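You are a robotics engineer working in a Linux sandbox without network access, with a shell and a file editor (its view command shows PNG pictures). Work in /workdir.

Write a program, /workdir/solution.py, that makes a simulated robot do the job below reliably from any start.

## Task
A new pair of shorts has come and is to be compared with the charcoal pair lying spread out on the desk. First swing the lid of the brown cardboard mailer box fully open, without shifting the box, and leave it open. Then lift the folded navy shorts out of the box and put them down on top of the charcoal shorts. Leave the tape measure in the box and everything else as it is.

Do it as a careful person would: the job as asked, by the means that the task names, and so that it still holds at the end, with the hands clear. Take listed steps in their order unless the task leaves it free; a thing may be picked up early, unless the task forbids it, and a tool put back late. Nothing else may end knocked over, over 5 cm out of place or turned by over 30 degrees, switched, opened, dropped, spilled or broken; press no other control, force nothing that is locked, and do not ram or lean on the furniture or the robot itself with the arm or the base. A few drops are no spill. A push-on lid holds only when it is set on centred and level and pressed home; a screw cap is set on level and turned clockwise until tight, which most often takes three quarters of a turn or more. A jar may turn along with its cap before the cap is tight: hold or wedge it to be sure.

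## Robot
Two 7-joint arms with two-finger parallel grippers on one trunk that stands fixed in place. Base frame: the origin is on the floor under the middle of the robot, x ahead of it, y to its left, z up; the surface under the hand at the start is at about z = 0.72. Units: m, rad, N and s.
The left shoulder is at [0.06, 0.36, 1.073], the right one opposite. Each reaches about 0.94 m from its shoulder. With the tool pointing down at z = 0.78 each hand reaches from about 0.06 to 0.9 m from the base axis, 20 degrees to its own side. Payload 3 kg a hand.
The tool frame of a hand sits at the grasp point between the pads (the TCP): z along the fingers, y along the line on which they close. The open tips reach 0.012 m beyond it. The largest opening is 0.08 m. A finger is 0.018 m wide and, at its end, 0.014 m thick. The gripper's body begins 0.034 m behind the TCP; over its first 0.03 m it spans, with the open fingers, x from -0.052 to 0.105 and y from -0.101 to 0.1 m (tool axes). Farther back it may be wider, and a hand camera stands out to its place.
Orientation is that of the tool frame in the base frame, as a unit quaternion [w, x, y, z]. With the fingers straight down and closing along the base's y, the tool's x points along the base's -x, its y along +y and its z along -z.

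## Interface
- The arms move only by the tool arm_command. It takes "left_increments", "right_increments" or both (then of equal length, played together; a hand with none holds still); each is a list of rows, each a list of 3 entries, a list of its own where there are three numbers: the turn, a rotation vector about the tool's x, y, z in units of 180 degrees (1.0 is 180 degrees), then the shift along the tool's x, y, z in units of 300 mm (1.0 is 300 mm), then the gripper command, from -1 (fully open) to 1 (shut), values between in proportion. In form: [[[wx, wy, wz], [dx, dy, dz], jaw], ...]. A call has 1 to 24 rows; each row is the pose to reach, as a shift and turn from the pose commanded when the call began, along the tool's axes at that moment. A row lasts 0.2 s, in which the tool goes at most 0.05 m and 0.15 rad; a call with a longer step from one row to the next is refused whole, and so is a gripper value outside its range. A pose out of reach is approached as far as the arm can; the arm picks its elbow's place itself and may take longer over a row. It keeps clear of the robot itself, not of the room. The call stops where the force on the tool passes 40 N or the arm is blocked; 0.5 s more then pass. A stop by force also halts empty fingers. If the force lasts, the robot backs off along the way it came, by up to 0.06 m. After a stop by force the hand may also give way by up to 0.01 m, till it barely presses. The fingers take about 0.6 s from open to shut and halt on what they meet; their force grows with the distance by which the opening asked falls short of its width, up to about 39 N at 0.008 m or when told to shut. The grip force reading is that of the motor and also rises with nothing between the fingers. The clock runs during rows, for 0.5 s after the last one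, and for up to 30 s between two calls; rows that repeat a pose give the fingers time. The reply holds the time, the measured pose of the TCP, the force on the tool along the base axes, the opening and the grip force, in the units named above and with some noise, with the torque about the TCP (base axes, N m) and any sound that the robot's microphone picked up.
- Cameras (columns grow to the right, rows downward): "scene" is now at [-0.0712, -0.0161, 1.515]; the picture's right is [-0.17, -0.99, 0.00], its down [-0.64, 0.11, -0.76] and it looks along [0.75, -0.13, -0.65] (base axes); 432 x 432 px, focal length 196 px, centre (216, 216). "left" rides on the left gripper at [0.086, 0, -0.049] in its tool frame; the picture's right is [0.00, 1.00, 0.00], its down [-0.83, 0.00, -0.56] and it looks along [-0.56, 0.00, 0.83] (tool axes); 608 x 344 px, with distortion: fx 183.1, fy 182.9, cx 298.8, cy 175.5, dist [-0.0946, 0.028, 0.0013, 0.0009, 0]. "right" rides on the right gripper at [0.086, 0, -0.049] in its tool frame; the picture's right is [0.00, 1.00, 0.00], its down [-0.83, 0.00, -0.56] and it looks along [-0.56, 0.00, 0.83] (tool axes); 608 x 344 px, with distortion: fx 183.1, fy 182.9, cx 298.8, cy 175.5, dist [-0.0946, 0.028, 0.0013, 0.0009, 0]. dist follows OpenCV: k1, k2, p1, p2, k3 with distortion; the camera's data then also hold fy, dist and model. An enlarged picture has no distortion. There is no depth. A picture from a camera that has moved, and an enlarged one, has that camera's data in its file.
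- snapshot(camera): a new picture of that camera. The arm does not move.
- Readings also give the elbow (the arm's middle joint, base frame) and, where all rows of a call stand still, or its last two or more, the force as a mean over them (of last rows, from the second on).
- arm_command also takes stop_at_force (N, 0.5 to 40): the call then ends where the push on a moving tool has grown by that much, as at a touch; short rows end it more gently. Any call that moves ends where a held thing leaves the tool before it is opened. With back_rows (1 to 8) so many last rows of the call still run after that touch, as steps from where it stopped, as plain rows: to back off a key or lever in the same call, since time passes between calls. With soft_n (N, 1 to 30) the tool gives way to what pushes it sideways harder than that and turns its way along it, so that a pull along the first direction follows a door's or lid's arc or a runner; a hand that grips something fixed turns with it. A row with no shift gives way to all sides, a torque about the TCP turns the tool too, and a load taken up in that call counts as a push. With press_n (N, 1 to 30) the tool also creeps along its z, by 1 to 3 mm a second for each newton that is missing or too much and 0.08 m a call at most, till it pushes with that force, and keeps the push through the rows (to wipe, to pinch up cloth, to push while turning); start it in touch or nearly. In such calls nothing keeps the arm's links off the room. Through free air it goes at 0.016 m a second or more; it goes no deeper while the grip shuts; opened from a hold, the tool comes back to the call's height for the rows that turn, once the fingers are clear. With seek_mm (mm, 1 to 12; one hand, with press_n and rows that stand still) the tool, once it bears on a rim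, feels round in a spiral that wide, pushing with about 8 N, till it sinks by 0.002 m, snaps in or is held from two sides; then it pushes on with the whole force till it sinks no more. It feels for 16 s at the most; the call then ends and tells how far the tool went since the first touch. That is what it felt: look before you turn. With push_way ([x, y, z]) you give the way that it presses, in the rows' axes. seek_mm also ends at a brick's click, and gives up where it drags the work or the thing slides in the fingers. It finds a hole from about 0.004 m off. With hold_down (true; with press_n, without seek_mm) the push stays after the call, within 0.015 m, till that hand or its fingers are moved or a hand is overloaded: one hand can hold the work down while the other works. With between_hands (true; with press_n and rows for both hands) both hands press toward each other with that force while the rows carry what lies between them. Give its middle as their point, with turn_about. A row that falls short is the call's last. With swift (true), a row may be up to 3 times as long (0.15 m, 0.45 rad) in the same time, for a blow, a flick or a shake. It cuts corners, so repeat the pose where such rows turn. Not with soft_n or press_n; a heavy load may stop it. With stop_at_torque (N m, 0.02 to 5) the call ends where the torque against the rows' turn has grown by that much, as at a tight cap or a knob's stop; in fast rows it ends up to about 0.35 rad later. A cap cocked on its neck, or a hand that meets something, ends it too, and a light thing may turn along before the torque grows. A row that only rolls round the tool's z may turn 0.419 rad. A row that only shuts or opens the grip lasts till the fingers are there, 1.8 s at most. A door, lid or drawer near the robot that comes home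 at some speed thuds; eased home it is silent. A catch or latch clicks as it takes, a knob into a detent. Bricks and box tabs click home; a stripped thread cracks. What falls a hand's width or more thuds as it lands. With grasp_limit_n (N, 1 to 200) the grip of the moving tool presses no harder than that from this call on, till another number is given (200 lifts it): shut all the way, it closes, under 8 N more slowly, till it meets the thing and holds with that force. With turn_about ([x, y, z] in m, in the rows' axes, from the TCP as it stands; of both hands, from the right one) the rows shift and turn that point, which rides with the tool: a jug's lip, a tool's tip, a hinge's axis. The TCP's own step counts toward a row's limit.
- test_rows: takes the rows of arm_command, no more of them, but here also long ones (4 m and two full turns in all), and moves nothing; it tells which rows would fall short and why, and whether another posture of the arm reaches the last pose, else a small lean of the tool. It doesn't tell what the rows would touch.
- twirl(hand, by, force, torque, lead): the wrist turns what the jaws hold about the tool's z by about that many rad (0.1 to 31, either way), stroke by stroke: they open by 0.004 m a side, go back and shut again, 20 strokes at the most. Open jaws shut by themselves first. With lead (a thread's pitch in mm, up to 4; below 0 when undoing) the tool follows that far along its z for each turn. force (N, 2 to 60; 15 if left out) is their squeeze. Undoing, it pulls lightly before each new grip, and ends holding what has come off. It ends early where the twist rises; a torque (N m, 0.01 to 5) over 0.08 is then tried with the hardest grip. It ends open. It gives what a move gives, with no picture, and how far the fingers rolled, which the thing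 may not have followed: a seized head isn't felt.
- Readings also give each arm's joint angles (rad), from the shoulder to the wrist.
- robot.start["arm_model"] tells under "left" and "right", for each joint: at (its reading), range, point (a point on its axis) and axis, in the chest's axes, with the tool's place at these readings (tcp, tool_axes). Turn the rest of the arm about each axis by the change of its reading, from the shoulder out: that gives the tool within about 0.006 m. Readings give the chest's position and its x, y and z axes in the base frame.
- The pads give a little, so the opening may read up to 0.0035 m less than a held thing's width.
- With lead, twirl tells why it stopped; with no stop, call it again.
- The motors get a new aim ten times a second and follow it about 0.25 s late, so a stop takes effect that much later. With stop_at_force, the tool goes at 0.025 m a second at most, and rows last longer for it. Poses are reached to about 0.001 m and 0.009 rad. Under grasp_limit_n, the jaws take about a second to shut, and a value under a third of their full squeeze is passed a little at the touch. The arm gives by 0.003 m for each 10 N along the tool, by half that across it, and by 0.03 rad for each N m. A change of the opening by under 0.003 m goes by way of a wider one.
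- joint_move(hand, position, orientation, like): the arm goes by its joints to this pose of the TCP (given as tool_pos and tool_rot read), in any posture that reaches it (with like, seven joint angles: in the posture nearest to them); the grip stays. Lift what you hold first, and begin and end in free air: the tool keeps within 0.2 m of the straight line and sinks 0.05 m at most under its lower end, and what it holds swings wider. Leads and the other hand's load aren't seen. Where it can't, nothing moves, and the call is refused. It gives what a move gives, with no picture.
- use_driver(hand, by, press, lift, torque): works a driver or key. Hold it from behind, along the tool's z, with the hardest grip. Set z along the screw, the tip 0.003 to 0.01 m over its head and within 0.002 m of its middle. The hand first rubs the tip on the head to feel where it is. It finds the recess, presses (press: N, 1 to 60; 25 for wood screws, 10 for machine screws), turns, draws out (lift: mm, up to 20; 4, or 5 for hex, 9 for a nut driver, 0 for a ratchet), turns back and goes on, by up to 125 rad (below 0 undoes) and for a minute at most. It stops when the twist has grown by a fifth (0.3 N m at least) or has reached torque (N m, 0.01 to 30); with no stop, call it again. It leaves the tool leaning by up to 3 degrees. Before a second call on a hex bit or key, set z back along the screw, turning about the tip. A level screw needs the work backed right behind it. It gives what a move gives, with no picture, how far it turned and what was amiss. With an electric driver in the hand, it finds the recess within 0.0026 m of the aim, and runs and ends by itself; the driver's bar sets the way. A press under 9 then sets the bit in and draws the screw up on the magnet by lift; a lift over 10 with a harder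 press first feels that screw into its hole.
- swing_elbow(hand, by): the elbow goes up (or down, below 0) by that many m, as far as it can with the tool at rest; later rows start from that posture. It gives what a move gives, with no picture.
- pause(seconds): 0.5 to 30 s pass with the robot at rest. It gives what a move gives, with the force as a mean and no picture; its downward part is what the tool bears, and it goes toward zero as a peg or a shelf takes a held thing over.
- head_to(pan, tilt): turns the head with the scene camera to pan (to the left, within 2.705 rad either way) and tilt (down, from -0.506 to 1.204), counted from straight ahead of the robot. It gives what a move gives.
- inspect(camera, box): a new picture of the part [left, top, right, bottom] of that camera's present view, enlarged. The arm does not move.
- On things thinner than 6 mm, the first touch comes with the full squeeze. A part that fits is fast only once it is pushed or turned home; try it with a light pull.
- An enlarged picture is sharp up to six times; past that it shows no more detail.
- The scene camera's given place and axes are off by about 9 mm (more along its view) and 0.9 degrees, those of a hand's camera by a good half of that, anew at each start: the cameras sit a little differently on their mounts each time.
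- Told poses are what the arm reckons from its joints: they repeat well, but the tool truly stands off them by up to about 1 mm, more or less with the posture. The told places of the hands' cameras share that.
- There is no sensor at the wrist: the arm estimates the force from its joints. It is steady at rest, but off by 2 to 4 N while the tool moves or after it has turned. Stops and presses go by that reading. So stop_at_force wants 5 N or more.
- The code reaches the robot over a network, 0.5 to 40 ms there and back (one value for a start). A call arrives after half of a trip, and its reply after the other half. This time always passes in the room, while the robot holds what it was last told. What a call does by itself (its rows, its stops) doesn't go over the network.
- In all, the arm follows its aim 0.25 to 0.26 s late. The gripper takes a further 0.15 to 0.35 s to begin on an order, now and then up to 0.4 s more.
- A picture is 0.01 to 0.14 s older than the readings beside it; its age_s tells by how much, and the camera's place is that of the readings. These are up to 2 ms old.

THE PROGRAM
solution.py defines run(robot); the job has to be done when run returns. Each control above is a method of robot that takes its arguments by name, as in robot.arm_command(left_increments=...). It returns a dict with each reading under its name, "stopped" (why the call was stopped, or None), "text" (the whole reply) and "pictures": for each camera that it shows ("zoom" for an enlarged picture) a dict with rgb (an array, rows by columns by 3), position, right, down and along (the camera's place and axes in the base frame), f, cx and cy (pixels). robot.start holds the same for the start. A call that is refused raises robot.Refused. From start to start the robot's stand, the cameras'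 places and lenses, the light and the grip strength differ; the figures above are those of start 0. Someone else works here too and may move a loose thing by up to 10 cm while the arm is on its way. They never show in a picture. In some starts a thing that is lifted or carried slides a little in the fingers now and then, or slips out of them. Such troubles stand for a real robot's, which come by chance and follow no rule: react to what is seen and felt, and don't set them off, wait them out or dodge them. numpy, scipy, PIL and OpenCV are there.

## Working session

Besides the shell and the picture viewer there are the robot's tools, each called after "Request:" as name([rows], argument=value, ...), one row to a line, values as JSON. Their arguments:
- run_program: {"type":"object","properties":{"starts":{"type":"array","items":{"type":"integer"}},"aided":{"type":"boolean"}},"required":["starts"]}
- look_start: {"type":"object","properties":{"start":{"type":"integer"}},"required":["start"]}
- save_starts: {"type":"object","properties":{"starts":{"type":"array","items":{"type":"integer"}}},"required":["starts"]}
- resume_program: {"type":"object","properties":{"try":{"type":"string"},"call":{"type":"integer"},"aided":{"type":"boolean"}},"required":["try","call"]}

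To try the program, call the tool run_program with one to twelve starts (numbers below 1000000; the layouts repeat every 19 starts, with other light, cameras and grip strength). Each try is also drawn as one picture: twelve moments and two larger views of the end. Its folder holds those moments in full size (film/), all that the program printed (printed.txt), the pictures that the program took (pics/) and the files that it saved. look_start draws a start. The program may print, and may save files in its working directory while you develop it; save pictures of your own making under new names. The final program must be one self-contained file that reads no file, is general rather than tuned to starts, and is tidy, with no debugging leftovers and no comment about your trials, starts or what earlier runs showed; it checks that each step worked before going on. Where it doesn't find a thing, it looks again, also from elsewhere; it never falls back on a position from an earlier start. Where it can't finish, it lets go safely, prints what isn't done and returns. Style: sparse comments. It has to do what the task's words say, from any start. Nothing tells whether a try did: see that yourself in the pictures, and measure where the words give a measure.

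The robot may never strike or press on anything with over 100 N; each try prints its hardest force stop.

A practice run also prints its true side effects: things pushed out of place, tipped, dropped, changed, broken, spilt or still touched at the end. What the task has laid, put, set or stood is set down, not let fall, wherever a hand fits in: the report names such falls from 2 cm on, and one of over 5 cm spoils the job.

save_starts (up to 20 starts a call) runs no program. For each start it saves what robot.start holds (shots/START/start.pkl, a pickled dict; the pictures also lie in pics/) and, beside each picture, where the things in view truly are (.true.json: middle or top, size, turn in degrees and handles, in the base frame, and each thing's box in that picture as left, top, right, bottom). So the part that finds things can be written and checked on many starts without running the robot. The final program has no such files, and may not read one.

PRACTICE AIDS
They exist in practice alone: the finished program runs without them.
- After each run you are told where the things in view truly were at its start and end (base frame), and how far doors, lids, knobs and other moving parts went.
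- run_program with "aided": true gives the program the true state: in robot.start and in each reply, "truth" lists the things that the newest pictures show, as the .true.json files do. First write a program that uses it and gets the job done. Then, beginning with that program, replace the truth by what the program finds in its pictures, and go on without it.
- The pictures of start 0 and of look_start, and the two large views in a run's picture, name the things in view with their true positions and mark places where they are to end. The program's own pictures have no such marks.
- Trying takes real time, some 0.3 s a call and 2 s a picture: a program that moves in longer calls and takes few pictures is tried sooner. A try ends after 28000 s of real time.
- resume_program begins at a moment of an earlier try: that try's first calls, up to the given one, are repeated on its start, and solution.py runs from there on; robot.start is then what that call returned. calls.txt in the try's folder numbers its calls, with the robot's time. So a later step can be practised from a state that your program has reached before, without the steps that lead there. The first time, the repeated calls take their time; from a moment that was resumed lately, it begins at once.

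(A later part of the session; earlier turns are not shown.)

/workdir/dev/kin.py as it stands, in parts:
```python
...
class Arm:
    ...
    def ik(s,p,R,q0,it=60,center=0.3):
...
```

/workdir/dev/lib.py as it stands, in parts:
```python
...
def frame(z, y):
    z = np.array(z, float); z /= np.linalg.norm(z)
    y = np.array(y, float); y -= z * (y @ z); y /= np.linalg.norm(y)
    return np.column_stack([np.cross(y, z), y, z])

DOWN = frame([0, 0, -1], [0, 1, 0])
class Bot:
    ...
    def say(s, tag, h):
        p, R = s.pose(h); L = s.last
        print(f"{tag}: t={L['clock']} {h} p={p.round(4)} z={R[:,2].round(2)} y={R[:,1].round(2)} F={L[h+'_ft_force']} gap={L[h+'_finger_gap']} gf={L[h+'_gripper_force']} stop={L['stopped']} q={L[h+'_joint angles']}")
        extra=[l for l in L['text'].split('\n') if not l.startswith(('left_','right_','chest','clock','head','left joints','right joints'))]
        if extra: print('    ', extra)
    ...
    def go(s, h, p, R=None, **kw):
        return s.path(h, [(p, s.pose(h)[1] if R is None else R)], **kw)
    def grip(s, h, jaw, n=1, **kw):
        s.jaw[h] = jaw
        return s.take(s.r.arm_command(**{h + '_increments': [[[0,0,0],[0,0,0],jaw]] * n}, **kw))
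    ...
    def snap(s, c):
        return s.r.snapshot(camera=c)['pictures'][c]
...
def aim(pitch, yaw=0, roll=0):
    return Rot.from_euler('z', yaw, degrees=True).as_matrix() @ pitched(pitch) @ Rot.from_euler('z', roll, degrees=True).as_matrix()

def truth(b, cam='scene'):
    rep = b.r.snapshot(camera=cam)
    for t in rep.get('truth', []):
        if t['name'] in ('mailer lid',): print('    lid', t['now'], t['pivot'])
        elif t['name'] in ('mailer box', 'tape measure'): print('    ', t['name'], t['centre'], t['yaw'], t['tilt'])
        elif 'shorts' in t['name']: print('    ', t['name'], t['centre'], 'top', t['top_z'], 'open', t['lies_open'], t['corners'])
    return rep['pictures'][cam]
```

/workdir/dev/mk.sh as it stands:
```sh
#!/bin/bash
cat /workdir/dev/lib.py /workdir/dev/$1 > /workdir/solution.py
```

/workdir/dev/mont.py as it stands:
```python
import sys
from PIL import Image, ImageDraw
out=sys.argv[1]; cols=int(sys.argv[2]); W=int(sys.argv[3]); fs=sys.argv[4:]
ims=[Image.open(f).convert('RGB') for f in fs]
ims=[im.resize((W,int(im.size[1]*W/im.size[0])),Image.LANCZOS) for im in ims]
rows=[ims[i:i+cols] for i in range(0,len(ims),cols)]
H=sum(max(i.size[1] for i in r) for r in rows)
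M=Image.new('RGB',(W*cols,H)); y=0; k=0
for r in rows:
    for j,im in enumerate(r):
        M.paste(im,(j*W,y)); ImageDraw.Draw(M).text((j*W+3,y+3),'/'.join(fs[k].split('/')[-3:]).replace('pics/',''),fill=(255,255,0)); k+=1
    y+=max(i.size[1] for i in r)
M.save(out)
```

View /workdir/pics/m.png

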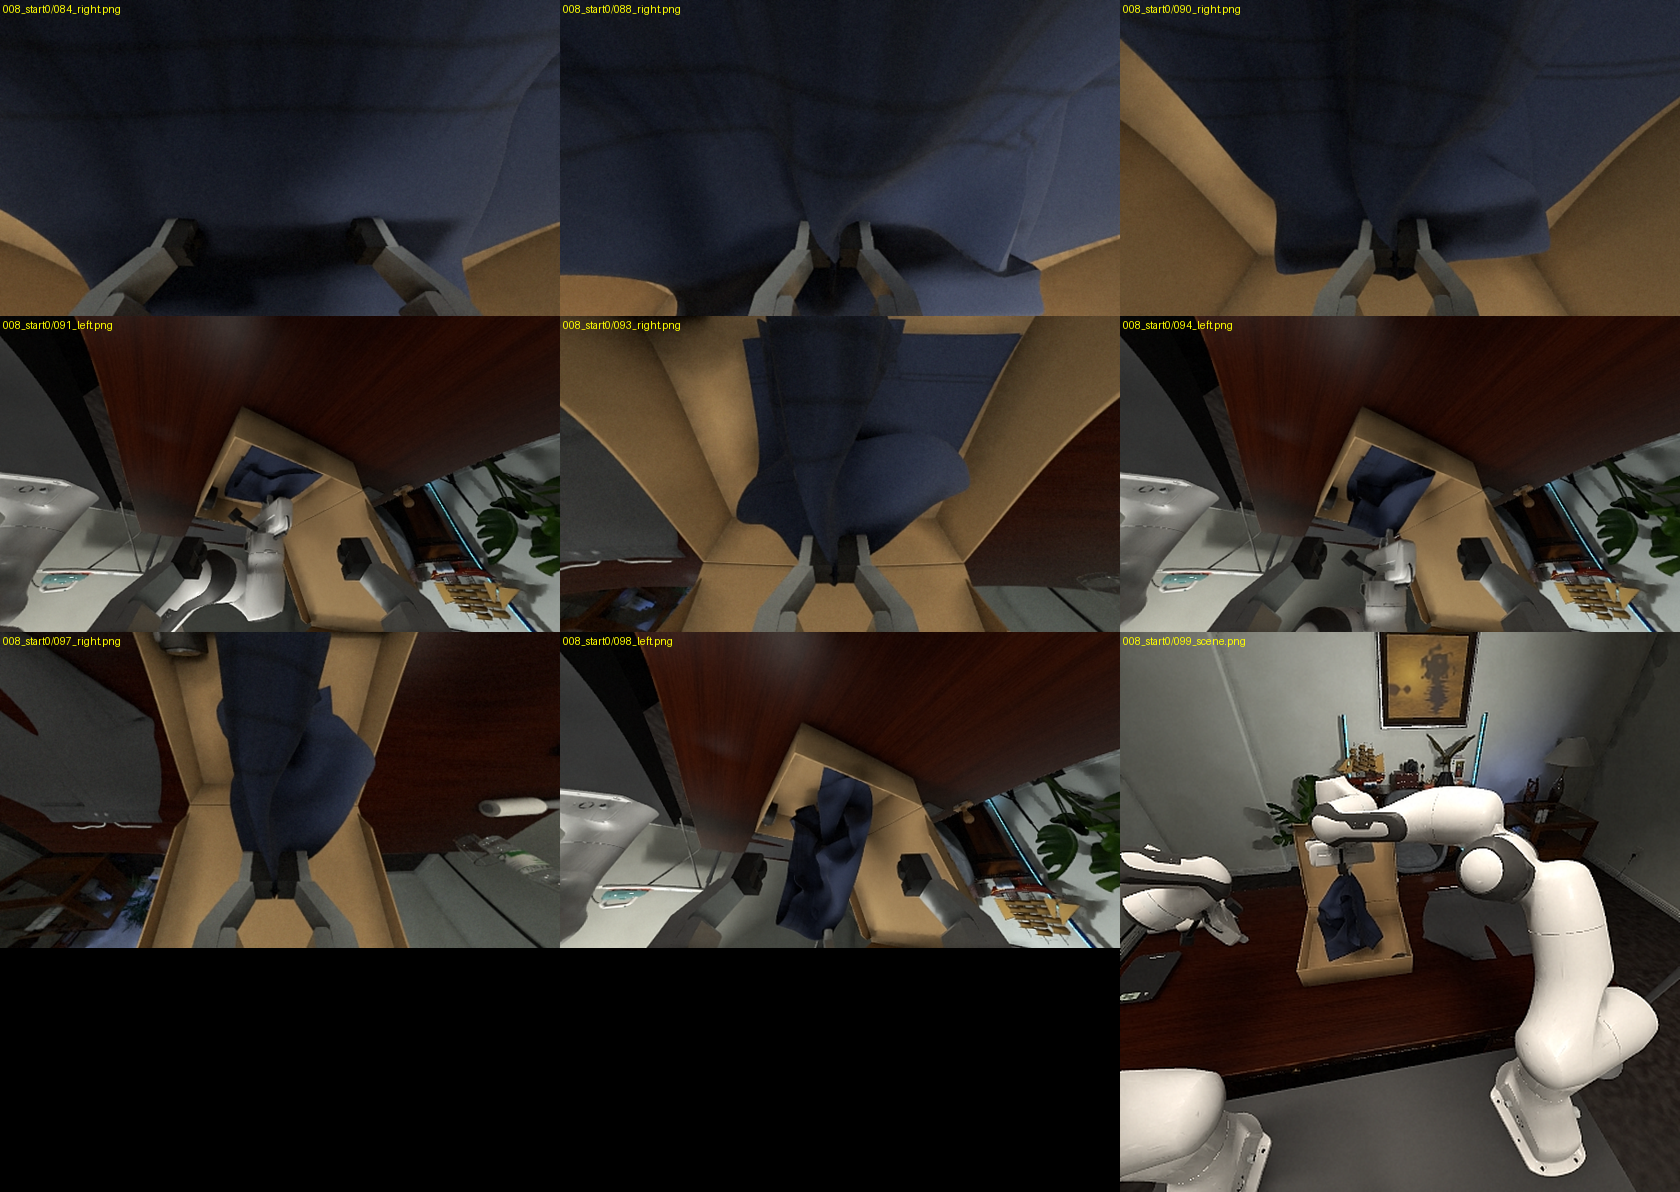

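```bash
cd /workdir; ls runs; grep -v "^   " runs/008_start0/printed.txt | cut -c1-200 | head; sed -n '60,70p' runs/008_start0/calls.txt
cat > dev/e7.py <<'EOF'

def run(robot):
    b = Bot(robot)
    b.go('left', [0.50, 0.36, 1.02], aim(20, -60, 0), jaw=-1); b.say('cam', 'left')
    G = np.array([0.68, -0.038, 0.0])
    b.go('right', G + [0, 0, 0.86], DOWN)
    b.go('right', G + [0, 0, 0.775], DOWN, step=0.02); b.say('pre', 'right')
    b.go('right', G + [0, 0, 0.725], DOWN, step=0.005, stop_at_force=6); b.say('touch', 'right')
    b.snap('right')
    b.grip('right', -1, 4, press_n=10); b.say('press', 'right')
    b.grip('right', 1, 2); b.say('shut', 'right')
    b.snap('right')
    b.go('right', G + [0, 0.02, 0.80], DOWN, step=0.015); b.say('up', 'right')
    truth(b, 'right'); b.snap('left')
    b.go('right', G + [-0.01, 0.05, 0.90], DOWN, step=0.02); b.say('up', 'right')
    truth(b, 'right'); b.snap('left')
    b.go('right', G + [-0.02, 0.1, 1.12], DOWN, step=0.02); b.say('up', 'right')
    truth(b, 'right'); b.snap('left'); b.snap('scene')
EOF
dev/mk.sh e7.py
```

```text
002_start0
003_start0
004_start0
005_start0
006_start0
007_start0
008_start0
cam: t=67.0 left p=[0.4993 0.3591 1.0198] z=[ 0.17 -0.3  -0.94] y=[0.87 0.5  0.  ] F=[1.9, 0.5, 3.7] gap=0.08 gf=0.0 stop=None q=[0.086, -0.325, -0.164, 2.608, 0.398, 0.737, -1.403]
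pre: t=71.8 right p=[0.6601 0.0501 0.7749] z=[ 0.  0. -1.] y=[-0.  1.  0.] F=[0.5, 0.3, -0.7] gap=0.08 gf=0.1 stop=None q=[0.234, 1.031, 0.487, 1.368, -0.55, 0.874, 0.869]
touch: t=73.8 right p=[0.6604 0.0506 0.7493] z=[ 0.  0. -1.] y=[-0.  1.  0.] F=[-1.4, -1.7, 1.3] gap=0.08 gf=0.0 stop=stopped in row 8 (right hand): the force on the tool changed by as much as was ask
press: t=75.1 right p=[0.6607 0.0503 0.7473] z=[ 0.01  0.   -1.  ] y=[-0.  1.  0.] F=[-0.5, 1.0, 7.3] gap=0.08 gf=0.1 stop=None q=[0.255, 1.086, 0.463, 1.335, -0.557, 0.843, 0.869]
shut: t=82.0 right p=[0.6617 0.0502 0.7458] z=[ 0.01 -0.   -1.  ] y=[ 0.  1. -0.] F=[-1.2, 0.1, 8.0] gap=0.0047 gf=6.7 stop=None q=[0.262, 1.091, 0.456, 1.326, -0.555, 0.848, 0.871]
up: t=83.8 right p=[0.659  0.0494 0.7965] z=[-0.    0.01 -1.  ] y=[0.   1.   0.01] F=[0.4, 0.4, -0.6] gap=0.0027 gf=39.1 stop=None q=[0.232, 0.984, 0.487, 1.389, -0.515, 0.895, 0.855]
up: t=85.5 right p=[0.6598 0.0502 0.8998] z=[-0.01 -0.   -1.  ] y=[-0.  1. -0.] F=[-0.4, 0.0, -1.9] gap=0.0025 gf=39.3 stop=None q=[0.209, 0.819, 0.531, 1.4, -0.44, 1.047, 0.824]
up: t=88.0 right p=[0.659  0.0505 1.08  ] z=[ 0.01 -0.   -1.  ] y=[-0.  1. -0.] F=[-0.2, -0.3, -0.5] gap=0.0025 gf=38.8 stop=None q=[0.216, 0.661, 0.588, 1.19, -0.36, 1.384, 0.768]
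60 61.1 s arm_command
61 61.1 s snapshot
62 64.4 s arm_command
63 64.4 s snapshot
64 67.0 s arm_command
65 70.2 s arm_command
66 71.8 s arm_command
67 73.8 s arm_command
68 73.8 s snapshot
69 75.1 s arm_command
70 82.0 s arm_command
```

Request:
resume_program(try="007_start0", call=63, aided=true)

```text
start 0: the program ran to its end; ended at 86 s after 18 calls; force stops 0; side effects: navy shorts is still touched; picture: runs/009_start0/film.png
truly, at the start (base frame, m): mailer lid middle [0.627, 0.05, 0.812], turned to -0.0 degrees (shut 0.0, open 112.0); charcoal shorts middle [0.739, -0.533, 0.723], its own corners (two of the hem, then the upper outer ends) [[0.495, -0.848, 0.722], [0.672, -0.356, 0.726], [0.975, -0.331, 0.722], [0.975, -0.73, 0.724]], the middle of its top edge [0.974, -0.53, 0.729], 100% lying open
truly, at the end (base frame, m): mailer lid middle [0.895, 0.049, 0.995], turned to 112.0 degrees (shut 0.0, open 112.0); navy shorts middle [0.672, 0.05, 0.955], its own corners (two of the hem, then the upper outer ends) [[0.715, 0.073, 0.726], [0.653, 0.077, 0.726], [0.591, 0.005, 0.915], [0.54, 0.068, 0.964]], the middle of its top edge [0.561, -0.006, 1.103], 17% lying open; charcoal shorts middle [0.739, -0.533, 0.723], its own corners (two of the hem, then the upper outer ends) [[0.495, -0.848, 0.722], [0.672, -0.356, 0.726], [0.975, -0.331, 0.722], [0.975, -0.73, 0.724]], the middle of its top edge [0.974, -0.53, 0.729], 100% lying open; mailer box middle [0.656, 0.05, 0.767], turned -90.0 degrees; tape measure middle [0.514, -0.109, 0.757], turned -90.0 degrees
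truly, parts that move: mailer lid turns from 0 (shut) to 112 (open) degrees: -0 at the start, -0 to 112 on the way, 112 at the end; wide desk drawer slides from 0 (shut) to 328 (open) mm: 0 at the start, 0 to 0 on the way, 0 at the end
line, as far along as the tool got q=[0.099, 1.0, 0.452, 1.506, -0.552, 0.749, 0.771]
     ["stopped in row 9 (right hand): the force on the tool changed by as much as was asked; the commanded pose now lies on the row's line, as far along as the tool got"]
press: t=75.6 right p=[ 0.6812 -0.0375  0.745 ] z=[ 0.01  0.02 -1.  ] y=[-0.    1.    0.02] F=[-0.2, -1.4, 9.8] gap=0.08 gf=0.1 stop=None q=[0.101, 1.005, 0.45, 1.506, -0.553, 0.744, 0.771]
shut: t=79.0 right p=[ 0.6817 -0.0377  0.7454] z=[ 0.01  0.01 -1.  ] y=[-0.    1.    0.01] F=[-1.6, -1.0, 8.5] gap=0.0154 gf=38.5 stop=None q=[0.106, 1.005, 0.447, 1.497, -0.546, 0.754, 0.77]
up: t=80.8 right p=[ 0.679  -0.0172  0.796 ] z=[-0.01 -0.01 -1.  ] y=[ 0.    1.   -0.01] F=[0.5, 1.5, -0.9] gap=0.004 gf=38.9 stop=None q=[0.131, 0.929, 0.469, 1.487, -0.508, 0.857, 0.78]
    lid 112.0 [0.826, 0.049, 0.815]
     navy shorts [0.658, 0.061, 0.742] top 0.82 open 0.28 [[0.771, 0.201, 0.735], [0.553, 0.242, 0.726], [0.559, -0.061, 0.793], [0.756, -0.071, 0.763]]
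     charcoal shorts [0.739, -0.533, 0.723] top 0.743 open 1.0 [[0.975, -0.73, 0.724], [0.975, -0.331, 0.722], [0.64, -0.228, 0.731], [0.495, -0.848, 0.722]]
     mailer box [0.656, 0.05, 0.767] -90.0 0
     tape measure [0.514, -0.109, 0.757] -90.0 1
up: t=82.6 right p=[0.669  0.0111 0.8993] z=[-0. -0. -1.] y=[-0.01  1.    0.  ] F=[-0.8, 0.8, -2.7] gap=0.004 gf=39.2 stop=None q=[0.119, 0.78, 0.555, 1.484, -0.452, 1.009, 0.782]
    lid 112.0 [0.826, 0.049, 0.815]
     navy shorts [0.65, 0.061, 0.782] top 0.923 open 0.24 [[0.739, 0.208, 0.757], [0.554, 0.241, 0.726], [0.551, -0.049, 0.728], [0.711, -0.047, 0.857]]
     charcoal shorts [0.739, -0.533, 0.723] top 0.743 open 1.0 [[0.975, -0.73, 0.724], [0.975, -0.331, 0.722], [0.64, -0.228, 0.731], [0.495, -0.848, 0.722]]
     mailer box [0.656, 0.05, 0.767] -90.0 0
     tape measure [0.514, -0.109, 0.757] -90.0 1
up: t=85.5 right p=[0.6601 0.0617 1.1196] z=[-0.  0. -1.] y=[0. 1. 0.] F=[0.4, 0.4, -3.5] gap=0.004 gf=38.9 stop=None q=[0.284, 0.709, 0.574, 0.997, -0.358, 1.524, 0.761]
    lid 112.0 [0.826, 0.049, 0.815]
     navy shorts [0.672, 0.05, 0.955] top 1.143 open 0.17 [[0.771, -0.086, 0.879], [0.746, 0.176, 0.901], [0.54, 0.069, 0.964], [0.563, -0.008, 1.084]]
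     charcoal shorts [0.739, -0.533, 0.723] top 0.743 open 1.0 [[0.975, -0.73, 0.724], [0.975, -0.331, 0.722], [0.64, -0.228, 0.731], [0.495, -0.848, 0.722]]
     mailer box [0.656, 0.05, 0.767] -90.0 0
     tape measure [0.514, -0.109, 0.757] -90.0 1
```

```bash
cd /workdir; D=$(ls -d runs/* | tail -1); grep -v "^   " $D/printed.txt | cut -c1-150; R=$D/pics; python3 dev/mont.py pics/m.png 3 500 $(ls $R/*.png | tail -9)
```

```text
cam: t=67.0 left p=[0.4992 0.359  1.0206] z=[ 0.17 -0.3  -0.94] y=[0.87 0.5  0.  ] F=[1.9, 0.6, 3.5] gap=0.08 gf=0.0 stop=None q=[0.086, -0.325, -0.16
pre: t=72.0 right p=[ 0.6795 -0.0381  0.7751] z=[ 0. -0. -1.] y=[-0.  1. -0.] F=[0.0, 0.2, 0.2] gap=0.08 gf=0.1 stop=None q=[0.089, 0.944, 0.471, 1.52
touch: t=74.3 right p=[ 0.6809 -0.0374  0.7469] z=[ 0.01  0.02 -1.  ] y=[-0.    1.    0.02] F=[-0.1, 1.0, 4.0] gap=0.08 gf=0.0 stop=stopped in row 9 (
press: t=75.6 right p=[ 0.6812 -0.0375  0.745 ] z=[ 0.01  0.02 -1.  ] y=[-0.    1.    0.02] F=[-0.2, -1.4, 9.8] gap=0.08 gf=0.1 stop=None q=[0.101, 1.
shut: t=79.0 right p=[ 0.6817 -0.0377  0.7454] z=[ 0.01  0.01 -1.  ] y=[-0.    1.    0.01] F=[-1.6, -1.0, 8.5] gap=0.0154 gf=38.5 stop=None q=[0.106, 
up: t=80.8 right p=[ 0.679  -0.0172  0.796 ] z=[-0.01 -0.01 -1.  ] y=[ 0.    1.   -0.01] F=[0.5, 1.5, -0.9] gap=0.004 gf=38.9 stop=None q=[0.131, 0.92
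up: t=82.6 right p=[0.669  0.0111 0.8993] z=[-0. -0. -1.] y=[-0.01  1.    0.  ] F=[-0.8, 0.8, -2.7] gap=0.004 gf=39.2 stop=None q=[0.119, 0.78, 0.555,
up: t=85.5 right p=[0.6601 0.0617 1.1196] z=[-0.  0. -1.] y=[0. 1. 0.] F=[0.4, 0.4, -3.5] gap=0.004 gf=38.9 stop=None q=[0.284, 0.709, 0.574, 0.997, -
```

View /workdir/pics/m.png

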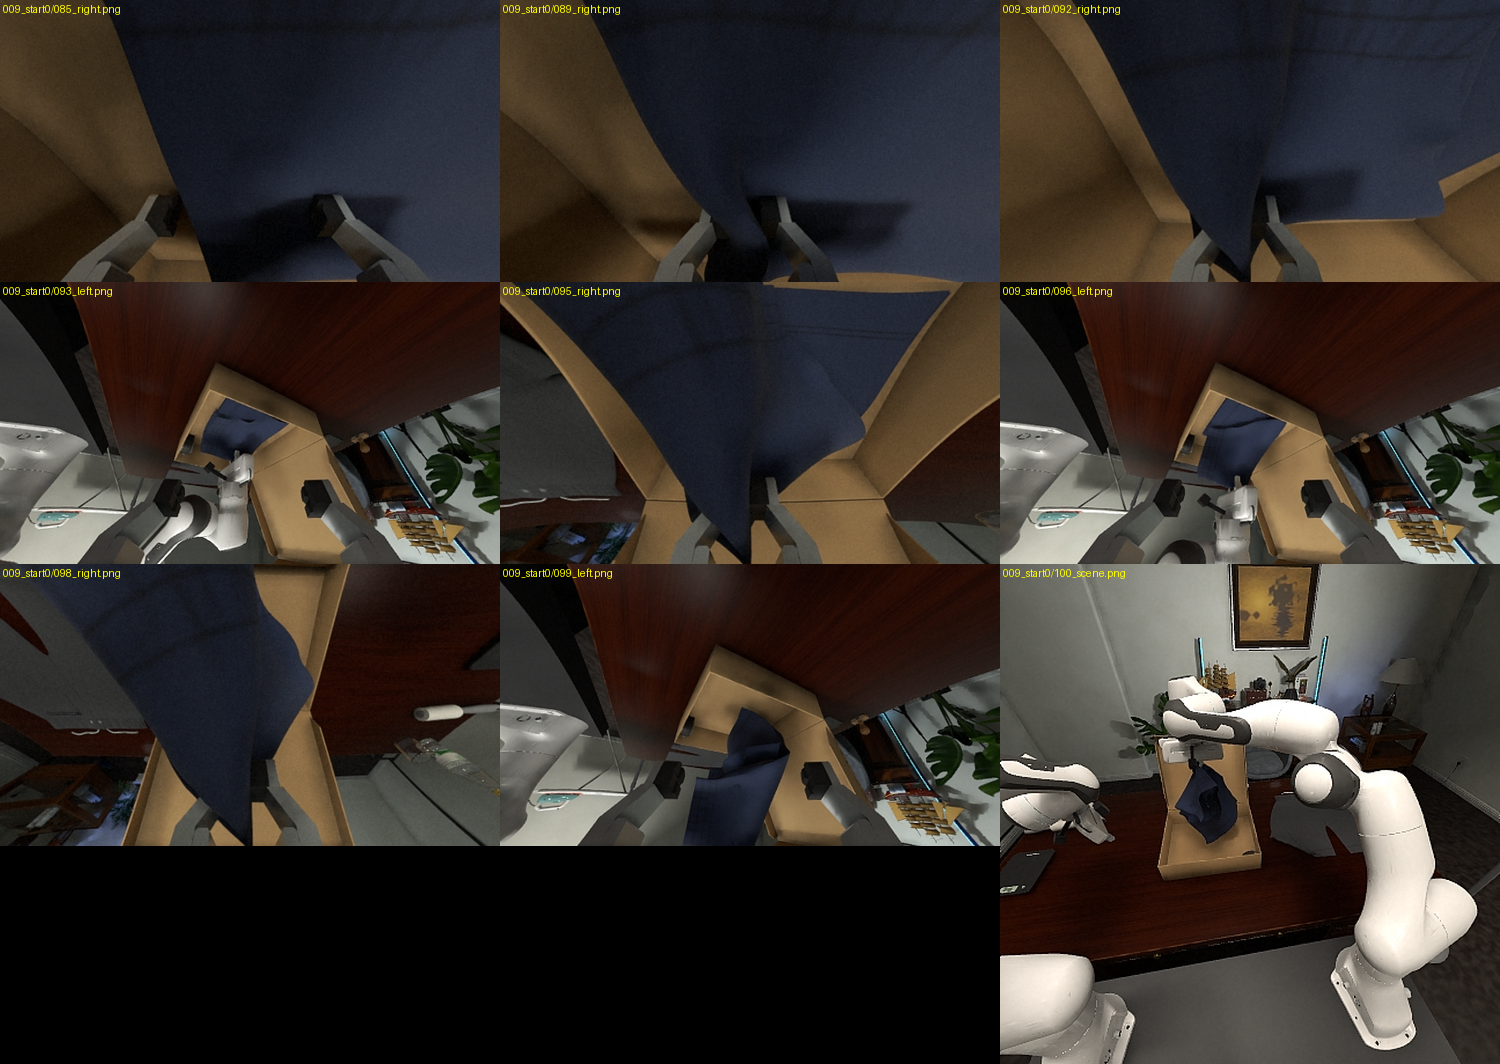

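```bash
cd /workdir/dev; python3 - <<'EOF'
from kin import *
np.set_printoptions(precision=2,suppress=True,linewidth=200)
q0=[0.255, 1.086, 0.463, 1.335, -0.557, 0.843, 0.869]
for p in ([0.752,0.05,0.745],[0.752,0.0,0.745],[0.85,-0.533,0.745],[0.80,-0.583,0.745]):
  for a in (0,8,15,25):
    q,e,m=Rr.ik(np.array(p),aim(a,0,0),q0,it=100); print(p,a,q,round(e,4),round(m,2))
EOF
cd ..; cat > dev/e8.py <<'EOF'

def run(robot):
    b = Bot(robot)
    b.go('left', [0.50, 0.36, 1.02], aim(20, -60, 0), jaw=-1); b.say('cam', 'left')
    G = np.array([0.752, 0.04, 0.0]); R = aim(10)
    b.go('right', G + [-0.02, 0, 0.86], R)
    b.go('right', G + [0, 0, 0.785], R, step=0.02); b.say('pre', 'right')
    b.go('right', G + [0, 0, 0.725], R, step=0.005, stop_at_force=6); b.say('touch', 'right')
    b.snap('right')
    b.grip('right', -1, 4, press_n=12); b.say('press', 'right')
    b.grip('right', 1, 2); b.say('shut', 'right')
    b.snap('right')
    b.go('right', G + [-0.01, 0.0, 0.80], R, step=0.015); b.say('up', 'right')
    truth(b, 'right'); b.snap('left')
    b.go('right', G + [-0.05, 0.0, 0.90], R, step=0.02); b.say('up', 'right')
    truth(b, 'right'); b.snap('left')
    b.go('right', G + [-0.1, 0.0, 1.12], R, step=0.02); b.say('up', 'right')
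    truth(b, 'right'); b.snap('left'); b.snap('scene')
EOF
dev/mk.sh e8.py
cat > dev/show.sh <<'EOF'
#!/bin/bash
cd /workdir; D=$(ls -d runs/* | tail -1); grep -v "^   " $D/printed.txt | sed -e 's/ z=.*F=/ F=/; s/stop=stopped.*/STOP/; s/ q=.*//; s/stop=None//' | cut -c1-150; python3 dev/mont.py pics/m.png ${2:-3} ${3:-500} $(ls $D/pics/*.png | tail -${1:-9})
EOF
chmod +x dev/show.sh
```

```text
[0.752, 0.05, 0.745] 0 [ 0.53  1.52  0.    0.4  -0.    1.22  0.54] 0.0095 0.21
[0.752, 0.05, 0.745] 8 [ 0.42  1.31  0.25  0.85 -0.39  0.9   0.7 ] 0.0 0.42
[0.752, 0.05, 0.745] 15 [ 0.4   1.23  0.24  1.03 -0.53  0.72  0.84] 0.0 0.5
[0.752, 0.05, 0.745] 25 [ 0.47  1.17  0.11  1.18 -0.67  0.5   1.04] 0.0 0.56
[0.752, 0.0, 0.745] 0 [ 0.32  1.28  0.3   0.89 -0.34  1.01  0.6 ] 0.0 0.45
[0.752, 0.0, 0.745] 8 [ 0.28  1.18  0.32  1.11 -0.5   0.79  0.73] 0.0 0.54
[0.752, 0.0, 0.745] 15 [ 0.3   1.13  0.27  1.23 -0.6   0.63  0.85] 0.0 0.6
[0.752, 0.0, 0.745] 25 [ 0.4   1.08  0.09  1.35 -0.71  0.4   1.04] 0.0 0.65
[0.85, -0.533, 0.745] 0 [-0.22  1.53  0.01  0.37 -0.01  1.23 -0.21] 0.0142 0.2
[0.85, -0.533, 0.745] 8 [-0.36  1.32  0.27  0.84 -0.29  0.87 -0.13] 0.0 0.41
[0.85, -0.533, 0.745] 15 [-0.44  1.25  0.35  1.05 -0.4   0.65 -0.07] 0.0 0.48
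[0.85, -0.533, 0.745] 25 [-0.52  1.22  0.39  1.21 -0.52  0.37  0.  ] 0.0 0.51
[0.8, -0.583, 0.745] 0 [-0.47  1.24  0.32  0.98 -0.36  0.98 -0.16] 0.0 0.49
[0.8, -0.583, 0.745] 8 [-0.56  1.16  0.38  1.19 -0.44  0.73 -0.11] 0.0 0.56
[0.8, -0.583, 0.745] 15 [-0.62  1.14  0.41  1.31 -0.5   0.54 -0.07] 0.0 0.59
[0.8, -0.583, 0.745] 25 [-0.69  1.14  0.44  1.42 -0.63  0.29  0.  ] 0.0 0.59
```

Request:
resume_program(try="007_start0", call=63, aided=true)

```text
start 0: the program ran to its end; ended at 87 s after 18 calls; force stops 0; side effects: navy shorts is still touched; picture: runs/010_start0/film.png
truly, at the start (base frame, m): mailer lid middle [0.627, 0.05, 0.812], turned to -0.0 degrees (shut 0.0, open 112.0); charcoal shorts middle [0.739, -0.533, 0.723], its own corners (two of the hem, then the upper outer ends) [[0.495, -0.848, 0.722], [0.672, -0.356, 0.726], [0.975, -0.331, 0.722], [0.975, -0.73, 0.724]], the middle of its top edge [0.974, -0.53, 0.729], 100% lying open
truly, at the end (base frame, m): mailer lid middle [0.895, 0.049, 0.995], turned to 112.0 degrees (shut 0.0, open 112.0); navy shorts middle [0.637, 0.047, 0.926], its own corners (two of the hem, then the upper outer ends) [[0.678, 0.109, 0.812], [0.616, 0.137, 0.726], [0.566, -0.035, 0.771], [0.519, 0.069, 0.963]], the middle of its top edge [0.55, 0.055, 0.932], 15% lying open; charcoal shorts middle [0.739, -0.533, 0.723], its own corners (two of the hem, then the upper outer ends) [[0.495, -0.848, 0.722], [0.672, -0.356, 0.726], [0.975, -0.331, 0.722], [0.975, -0.73, 0.724]], the middle of its top edge [0.974, -0.53, 0.729], 100% lying open; mailer box middle [0.656, 0.05, 0.767], turned -90.0 degrees; tape measure middle [0.514, -0.109, 0.757], turned -90.0 degrees
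truly, parts that move: mailer lid turns from 0 (shut) to 112 (open) degrees: -0 at the start, -0 to 112 on the way, 112 at the end; wide desk drawer slides from 0 (shut) to 328 (open) mm: 0 at the start, 0 to 0 on the way, 0 at the end
line, as far along as the tool got q=[0.316, 1.229, 0.384, 1.004, -0.588, 0.853, 0.799]
     ["stopped in row 7 (right hand): the force on the tool changed by as much as was asked; the commanded pose now lies on the row's line, as far along as the tool got"]
press: t=75.0 right p=[0.7534 0.0414 0.7599] z=[ 0.18  0.   -0.98] y=[0. 1. 0.] F=[-4.6, -0.5, 10.3] gap=0.08 gf=0.1 stop=None q=[0.321, 1.244, 0.382, 0.979, -0.585, 0.853, 0.794]
shut: t=80.7 right p=[0.7539 0.0399 0.7567] z=[ 0.18 -0.   -0.98] y=[0.01 1.   0.  ] F=[0.1, 0.0, 4.5] gap=0.0067 gf=17.8 stop=None q=[0.325, 1.25, 0.375, 0.976, -0.585, 0.853, 0.796]
up: t=81.8 right p=[0.7414 0.0399 0.7976] z=[ 0.17  0.   -0.99] y=[-0.01  1.   -0.  ] F=[-0.2, -0.8, -2.5] gap=0.0065 gf=16.3 stop=None q=[0.295, 1.115, 0.393, 1.126, -0.572, 0.855, 0.808]
    lid 112.0 [0.826, 0.049, 0.815]
     navy shorts [0.657, 0.063, 0.743] top 0.806 open 0.27 [[0.766, -0.056, 0.763], [0.716, 0.215, 0.733], [0.561, 0.245, 0.726], [0.552, -0.069, 0.743]]
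     charcoal shorts [0.739, -0.533, 0.723] top 0.743 open 1.0 [[0.975, -0.73, 0.724], [0.975, -0.331, 0.722], [0.64, -0.228, 0.731], [0.495, -0.848, 0.722]]
     mailer box [0.656, 0.05, 0.767] -90.0 0
     tape measure [0.514, -0.109, 0.757] -90.0 1
up: t=83.6 right p=[0.7019 0.0403 0.9003] z=[ 0.17 -0.   -0.99] y=[ 0.  1. -0.] F=[-0.4, -0.1, -1.0] gap=0.0065 gf=17.1 stop=None q=[0.251, 0.819, 0.435, 1.396, -0.529, 0.892, 0.855]
    lid 112.0 [0.826, 0.049, 0.815]
     navy shorts [0.654, 0.058, 0.789] top 0.905 open 0.19 [[0.723, 0.198, 0.783], [0.603, 0.237, 0.726], [0.553, -0.05, 0.744], [0.732, -0.053, 0.863]]
     charcoal shorts [0.739, -0.533, 0.723] top 0.743 open 1.0 [[0.975, -0.73, 0.724], [0.975, -0.331, 0.722], [0.64, -0.228, 0.731], [0.495, -0.848, 0.722]]
     mailer box [0.656, 0.05, 0.767] -90.0 0
     tape measure [0.514, -0.109, 0.757] -90.0 1
up: t=86.6 right p=[0.6516 0.0406 1.1198] z=[ 0.18 -0.   -0.98] y=[ 0.  1. -0.] F=[-0.9, 0.7, -2.1] gap=0.0063 gf=16.4 stop=None q=[0.201, 0.478, 0.55, 1.389, -0.38, 1.218, 0.794]
    lid 112.0 [0.826, 0.049, 0.815]
     navy shorts [0.637, 0.047, 0.926] top 1.124 open 0.15 [[0.709, 0.143, 0.727], [0.606, 0.169, 0.787], [0.545, -0.024, 0.831], [0.709, -0.075, 0.817]]
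     charcoal shorts [0.739, -0.533, 0.723] top 0.743 open 1.0 [[0.975, -0.73, 0.724], [0.975, -0.331, 0.722], [0.64, -0.228, 0.731], [0.495, -0.848, 0.722]]
     mailer box [0.656, 0.05, 0.767] -90.0 0
     tape measure [0.514, -0.109, 0.757] -90.0 1
```

```bash
/workdir/dev/show.sh
```

```text
cam: t=67.0 left p=[0.4992 0.359  1.0206] F=[1.9, 0.6, 3.5] gap=0.08 gf=0.0 
pre: t=71.7 right p=[0.7516 0.0401 0.7861] F=[0.2, 0.7, 0.2] gap=0.08 gf=0.1 
touch: t=73.6 right p=[0.7514 0.0403 0.7627] F=[-0.2, -1.3, 0.9] gap=0.08 gf=0.0 STOP
press: t=75.0 right p=[0.7534 0.0414 0.7599] F=[-4.6, -0.5, 10.3] gap=0.08 gf=0.1 
shut: t=80.7 right p=[0.7539 0.0399 0.7567] F=[0.1, 0.0, 4.5] gap=0.0067 gf=17.8 
up: t=81.8 right p=[0.7414 0.0399 0.7976] F=[-0.2, -0.8, -2.5] gap=0.0065 gf=16.3 
up: t=83.6 right p=[0.7019 0.0403 0.9003] F=[-0.4, -0.1, -1.0] gap=0.0065 gf=17.1 
up: t=86.6 right p=[0.6516 0.0406 1.1198] F=[-0.9, 0.7, -2.1] gap=0.0063 gf=16.4 
```

View /workdir/pics/m.png

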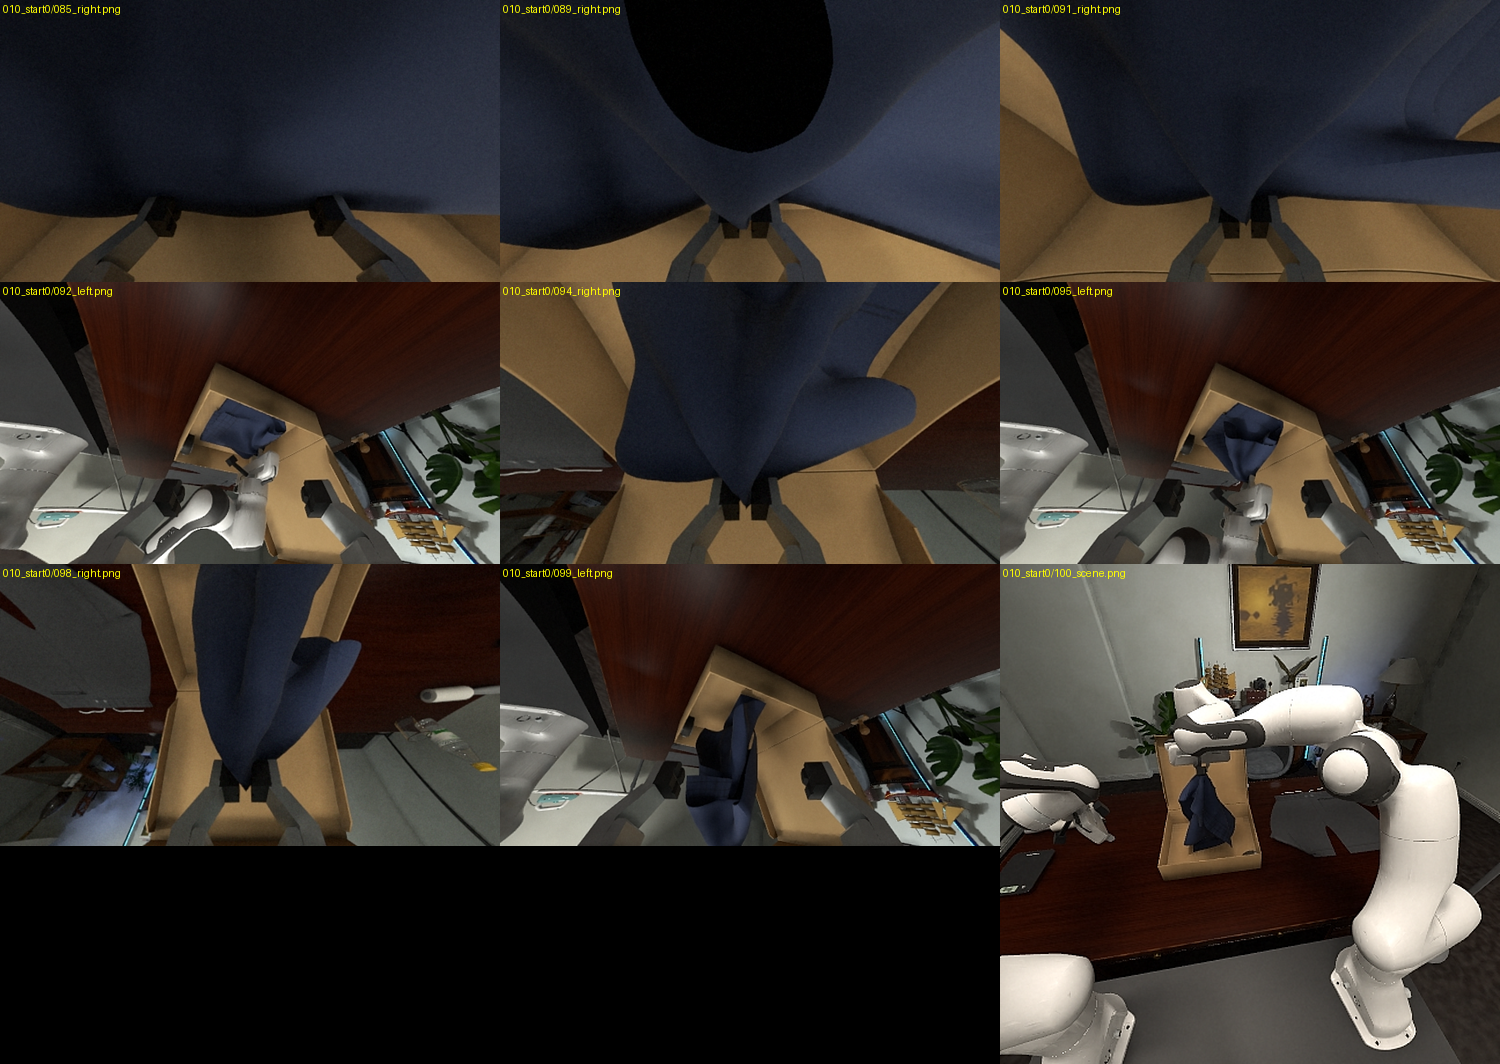

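```bash
cd /workdir; cat > dev/e9.py <<'EOF'

def scoop(x, yo, zo, g, t):
    t = np.radians(t)
    R = frame([0, np.sin(t), -np.cos(t)], [0, np.cos(t), np.sin(t)])
    return np.array([x, yo, zo]) + g / 2 * R[:, 1] - 0.012 * R[:, 2], R

def run(robot):
    b = Bot(robot)
    b.go('left', [0.50, 0.36, 1.02], aim(20, -60, 0), jaw=-1); b.say('cam', 'left')
    x = 0.66
    b.go('right', *scoop(x, -0.074, 0.85, 0.08, 8))
    b.go('right', *scoop(x, -0.074, 0.755, 0.08, 8), step=0.02); b.say('pre', 'right')
    b.go('right', *scoop(x, -0.074, 0.715, 0.08, 8), step=0.004, stop_at_force=6); b.say('touch', 'right')
    b.grip('right', -1, 4, press_n=12); b.say('press', 'right')
    b.snap('right')
    for g, t, yo in [(0.055, 12, -0.05), (0.03, 15, -0.028)]:
        b.go('right', *scoop(x, yo, 0.7255, g, t), jaw=1 - g / 0.04, step=0.004, hold=2); b.say('step', 'right')
        b.snap('right')
    b.grip('right', 1, 4); b.say('shut', 'right')
    b.snap('right')
    G = np.array([x, -0.03, 0.0])
    b.go('right', G + [0, 0.02, 0.80], step=0.015); b.say('up', 'right')
    b.go('right', G + [-0.01, 0.05, 0.90], DOWN, step=0.02); b.say('up', 'right')
    truth(b, 'right'); b.snap('left')
    b.go('right', G + [-0.02, 0.1, 1.12], DOWN, step=0.02); b.say('up', 'right')
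    truth(b, 'right'); b.snap('left'); b.snap('scene')
EOF
dev/mk.sh e9.py
```

```text
(no output)
```

Request:
resume_program(try="007_start0", call=63, aided=true)

```text
start 0: the program ran to its end; ended at 86 s after 20 calls; force stops 1, the hardest at 40 N; side effects: navy shorts is still touched; picture: runs/011_start0/film.png
truly, at the start (base frame, m): mailer lid middle [0.627, 0.05, 0.812], turned to -0.0 degrees (shut 0.0, open 112.0); charcoal shorts middle [0.739, -0.533, 0.723], its own corners (two of the hem, then the upper outer ends) [[0.495, -0.848, 0.722], [0.672, -0.356, 0.726], [0.975, -0.331, 0.722], [0.975, -0.73, 0.724]], the middle of its top edge [0.974, -0.53, 0.729], 100% lying open
truly, at the end (base frame, m): mailer lid middle [0.894, 0.063, 0.995], turned to 112.0 degrees (shut 0.0, open 112.0); navy shorts middle [0.651, 0.073, 0.942], its own corners (two of the hem, then the upper outer ends) [[0.629, 0.136, 0.725], [0.624, 0.132, 0.727], [0.547, 0.049, 0.928], [0.556, 0.089, 0.952]], the middle of its top edge [0.557, 0.005, 1.098], 12% lying open; charcoal shorts middle [0.739, -0.533, 0.723], its own corners (two of the hem, then the upper outer ends) [[0.495, -0.848, 0.722], [0.672, -0.356, 0.726], [0.975, -0.331, 0.722], [0.975, -0.73, 0.724]], the middle of its top edge [0.974, -0.53, 0.729], 100% lying open; mailer box middle [0.655, 0.062, 0.767], turned -90.0 degrees; tape measure middle [0.515, -0.096, 0.757], turned -90.0 degrees
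truly, parts that move: mailer lid turns from 0 (shut) to 112 (open) degrees: -0 at the start, -0 to 112 on the way, 112 at the end; wide desk drawer slides from 0 (shut) to 328 (open) mm: 0 at the start, 0 to 0 on the way, 0 at the end
1] z=[-0.    0.2  -0.98] y=[-0.    0.98  0.2 ] F=[0.2, -3.4, 9.7] gap=0.0555 gf=1.8 stop=None q=[0.002, 0.99, 0.525, 1.644, -0.461, 0.562, 0.686]
step: t=78.5 right p=[ 0.6603 -0.0179  0.7436] z=[ 0.    0.25 -0.97] y=[0.01 0.97 0.25] F=[-0.2, -0.3, 2.3] gap=0.0293 gf=1.5 stop=stopped in row 5 (right hand): the force on the tool passed its limit at 40 N (the readings are from after the stop); the commanded pose is now the measured one q=[-0.019, 1.007, 0.552, 1.651, -0.442, 0.518, 0.668]
     ['stops so far: 1, the hardest at 40 N', 'stopped in row 5 (right hand): the force on the tool passed its limit at 40 N (the readings are from after the stop); the commanded pose is now the measured one']
shut: t=80.0 right p=[ 0.6614 -0.0181  0.7447] z=[ 0.01  0.25 -0.97] y=[0.   0.97 0.25] F=[-0.3, -0.3, 5.2] gap=0.0144 gf=37.4 stop=None q=[-0.017, 1.005, 0.55, 1.649, -0.442, 0.522, 0.665]
     ['stops so far: 1, the hardest at 40 N']
up: t=81.3 right p=[ 0.6599 -0.009   0.7987] z=[ 0.01  0.25 -0.97] y=[0.   0.97 0.25] F=[0.5, -0.1, -0.9] gap=0.0141 gf=35.6 stop=None q=[-0.035, 0.901, 0.593, 1.688, -0.4, 0.588, 0.672]
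     ['stops so far: 1, the hardest at 40 N']
up: t=83.0 right p=[0.65   0.0192 0.9   ] z=[-0.01 -0.   -1.  ] y=[-0.  1.  0.] F=[-0.1, 1.6, -3.6] gap=0.0141 gf=35.9 stop=None q=[0.143, 0.737, 0.536, 1.546, -0.421, 0.983, 0.799]
     ['stops so far: 1, the hardest at 40 N']
    lid 112.0 [0.825, 0.063, 0.815]
     navy shorts [0.648, 0.077, 0.778] top 0.914 open 0.25 [[0.743, 0.225, 0.754], [0.547, 0.255, 0.726], [0.553, -0.034, 0.728], [0.714, -0.04, 0.83]]
     charcoal shorts [0.739, -0.533, 0.723] top 0.743 open 1.0 [[0.975, -0.73, 0.724], [0.975, -0.331, 0.722], [0.64, -0.228, 0.731], [0.495, -0.848, 0.722]]
     mailer box [0.655, 0.062, 0.767] -90.0 0
     tape measure [0.515, -0.096, 0.757] -90.0 1
up: t=85.9 right p=[0.6394 0.07   1.1201] z=[ 0.  0. -1.] y=[0. 1. 0.] F=[-0.4, -0.8, -1.3] gap=0.0141 gf=35.1 stop=None q=[0.269, 0.646, 0.592, 1.108, -0.346, 1.478, 0.794]
     ['stops so far: 1, the hardest at 40 N']
    lid 112.0 [0.825, 0.063, 0.815]
     navy shorts [0.651, 0.073, 0.942] top 1.134 open 0.12 [[0.742, -0.071, 0.839], [0.67, 0.202, 0.83], [0.537, 0.087, 1.038], [0.556, 0.005, 1.099]]
     charcoal shorts [0.739, -0.533, 0.723] top 0.743 open 1.0 [[0.975, -0.73, 0.724], [0.975, -0.331, 0.722], [0.64, -0.228, 0.731], [0.495, -0.848, 0.722]]
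     mailer box [0.655, 0.062, 0.767] -90.0 0
     tape measure [0.515, -0.096, 0.757] -90.0 1
```

```bash
/workdir/dev/show.sh
```

```text
cam: t=67.0 left p=[0.4992 0.359  1.0206] F=[1.9, 0.6, 3.5] gap=0.08 gf=0.0 
pre: t=71.8 right p=[ 0.6602 -0.0356  0.7723] F=[0.8, 0.6, -0.7] gap=0.08 gf=0.1 
touch: t=74.2 right p=[ 0.6602 -0.0362  0.7433] F=[0.3, 0.6, 2.9] gap=0.08 gf=0.1 STOP
press: t=75.5 right p=[ 0.6606 -0.0359  0.7425] F=[-2.2, -0.9, 12.5] gap=0.08 gf=0.1 
step: t=77.0 right p=[ 0.6614 -0.0262  0.7441] F=[0.2, -3.4, 9.7] gap=0.0555 gf=1.8 
step: t=78.5 right p=[ 0.6603 -0.0179  0.7436] F=[-0.2, -0.3, 2.3] gap=0.0293 gf=1.5 STOP
shut: t=80.0 right p=[ 0.6614 -0.0181  0.7447] F=[-0.3, -0.3, 5.2] gap=0.0144 gf=37.4 
up: t=81.3 right p=[ 0.6599 -0.009   0.7987] F=[0.5, -0.1, -0.9] gap=0.0141 gf=35.6 
up: t=83.0 right p=[0.65   0.0192 0.9   ] F=[-0.1, 1.6, -3.6] gap=0.0141 gf=35.9 
up: t=85.9 right p=[0.6394 0.07   1.1201] F=[-0.4, -0.8, -1.3] gap=0.0141 gf=35.1 
```

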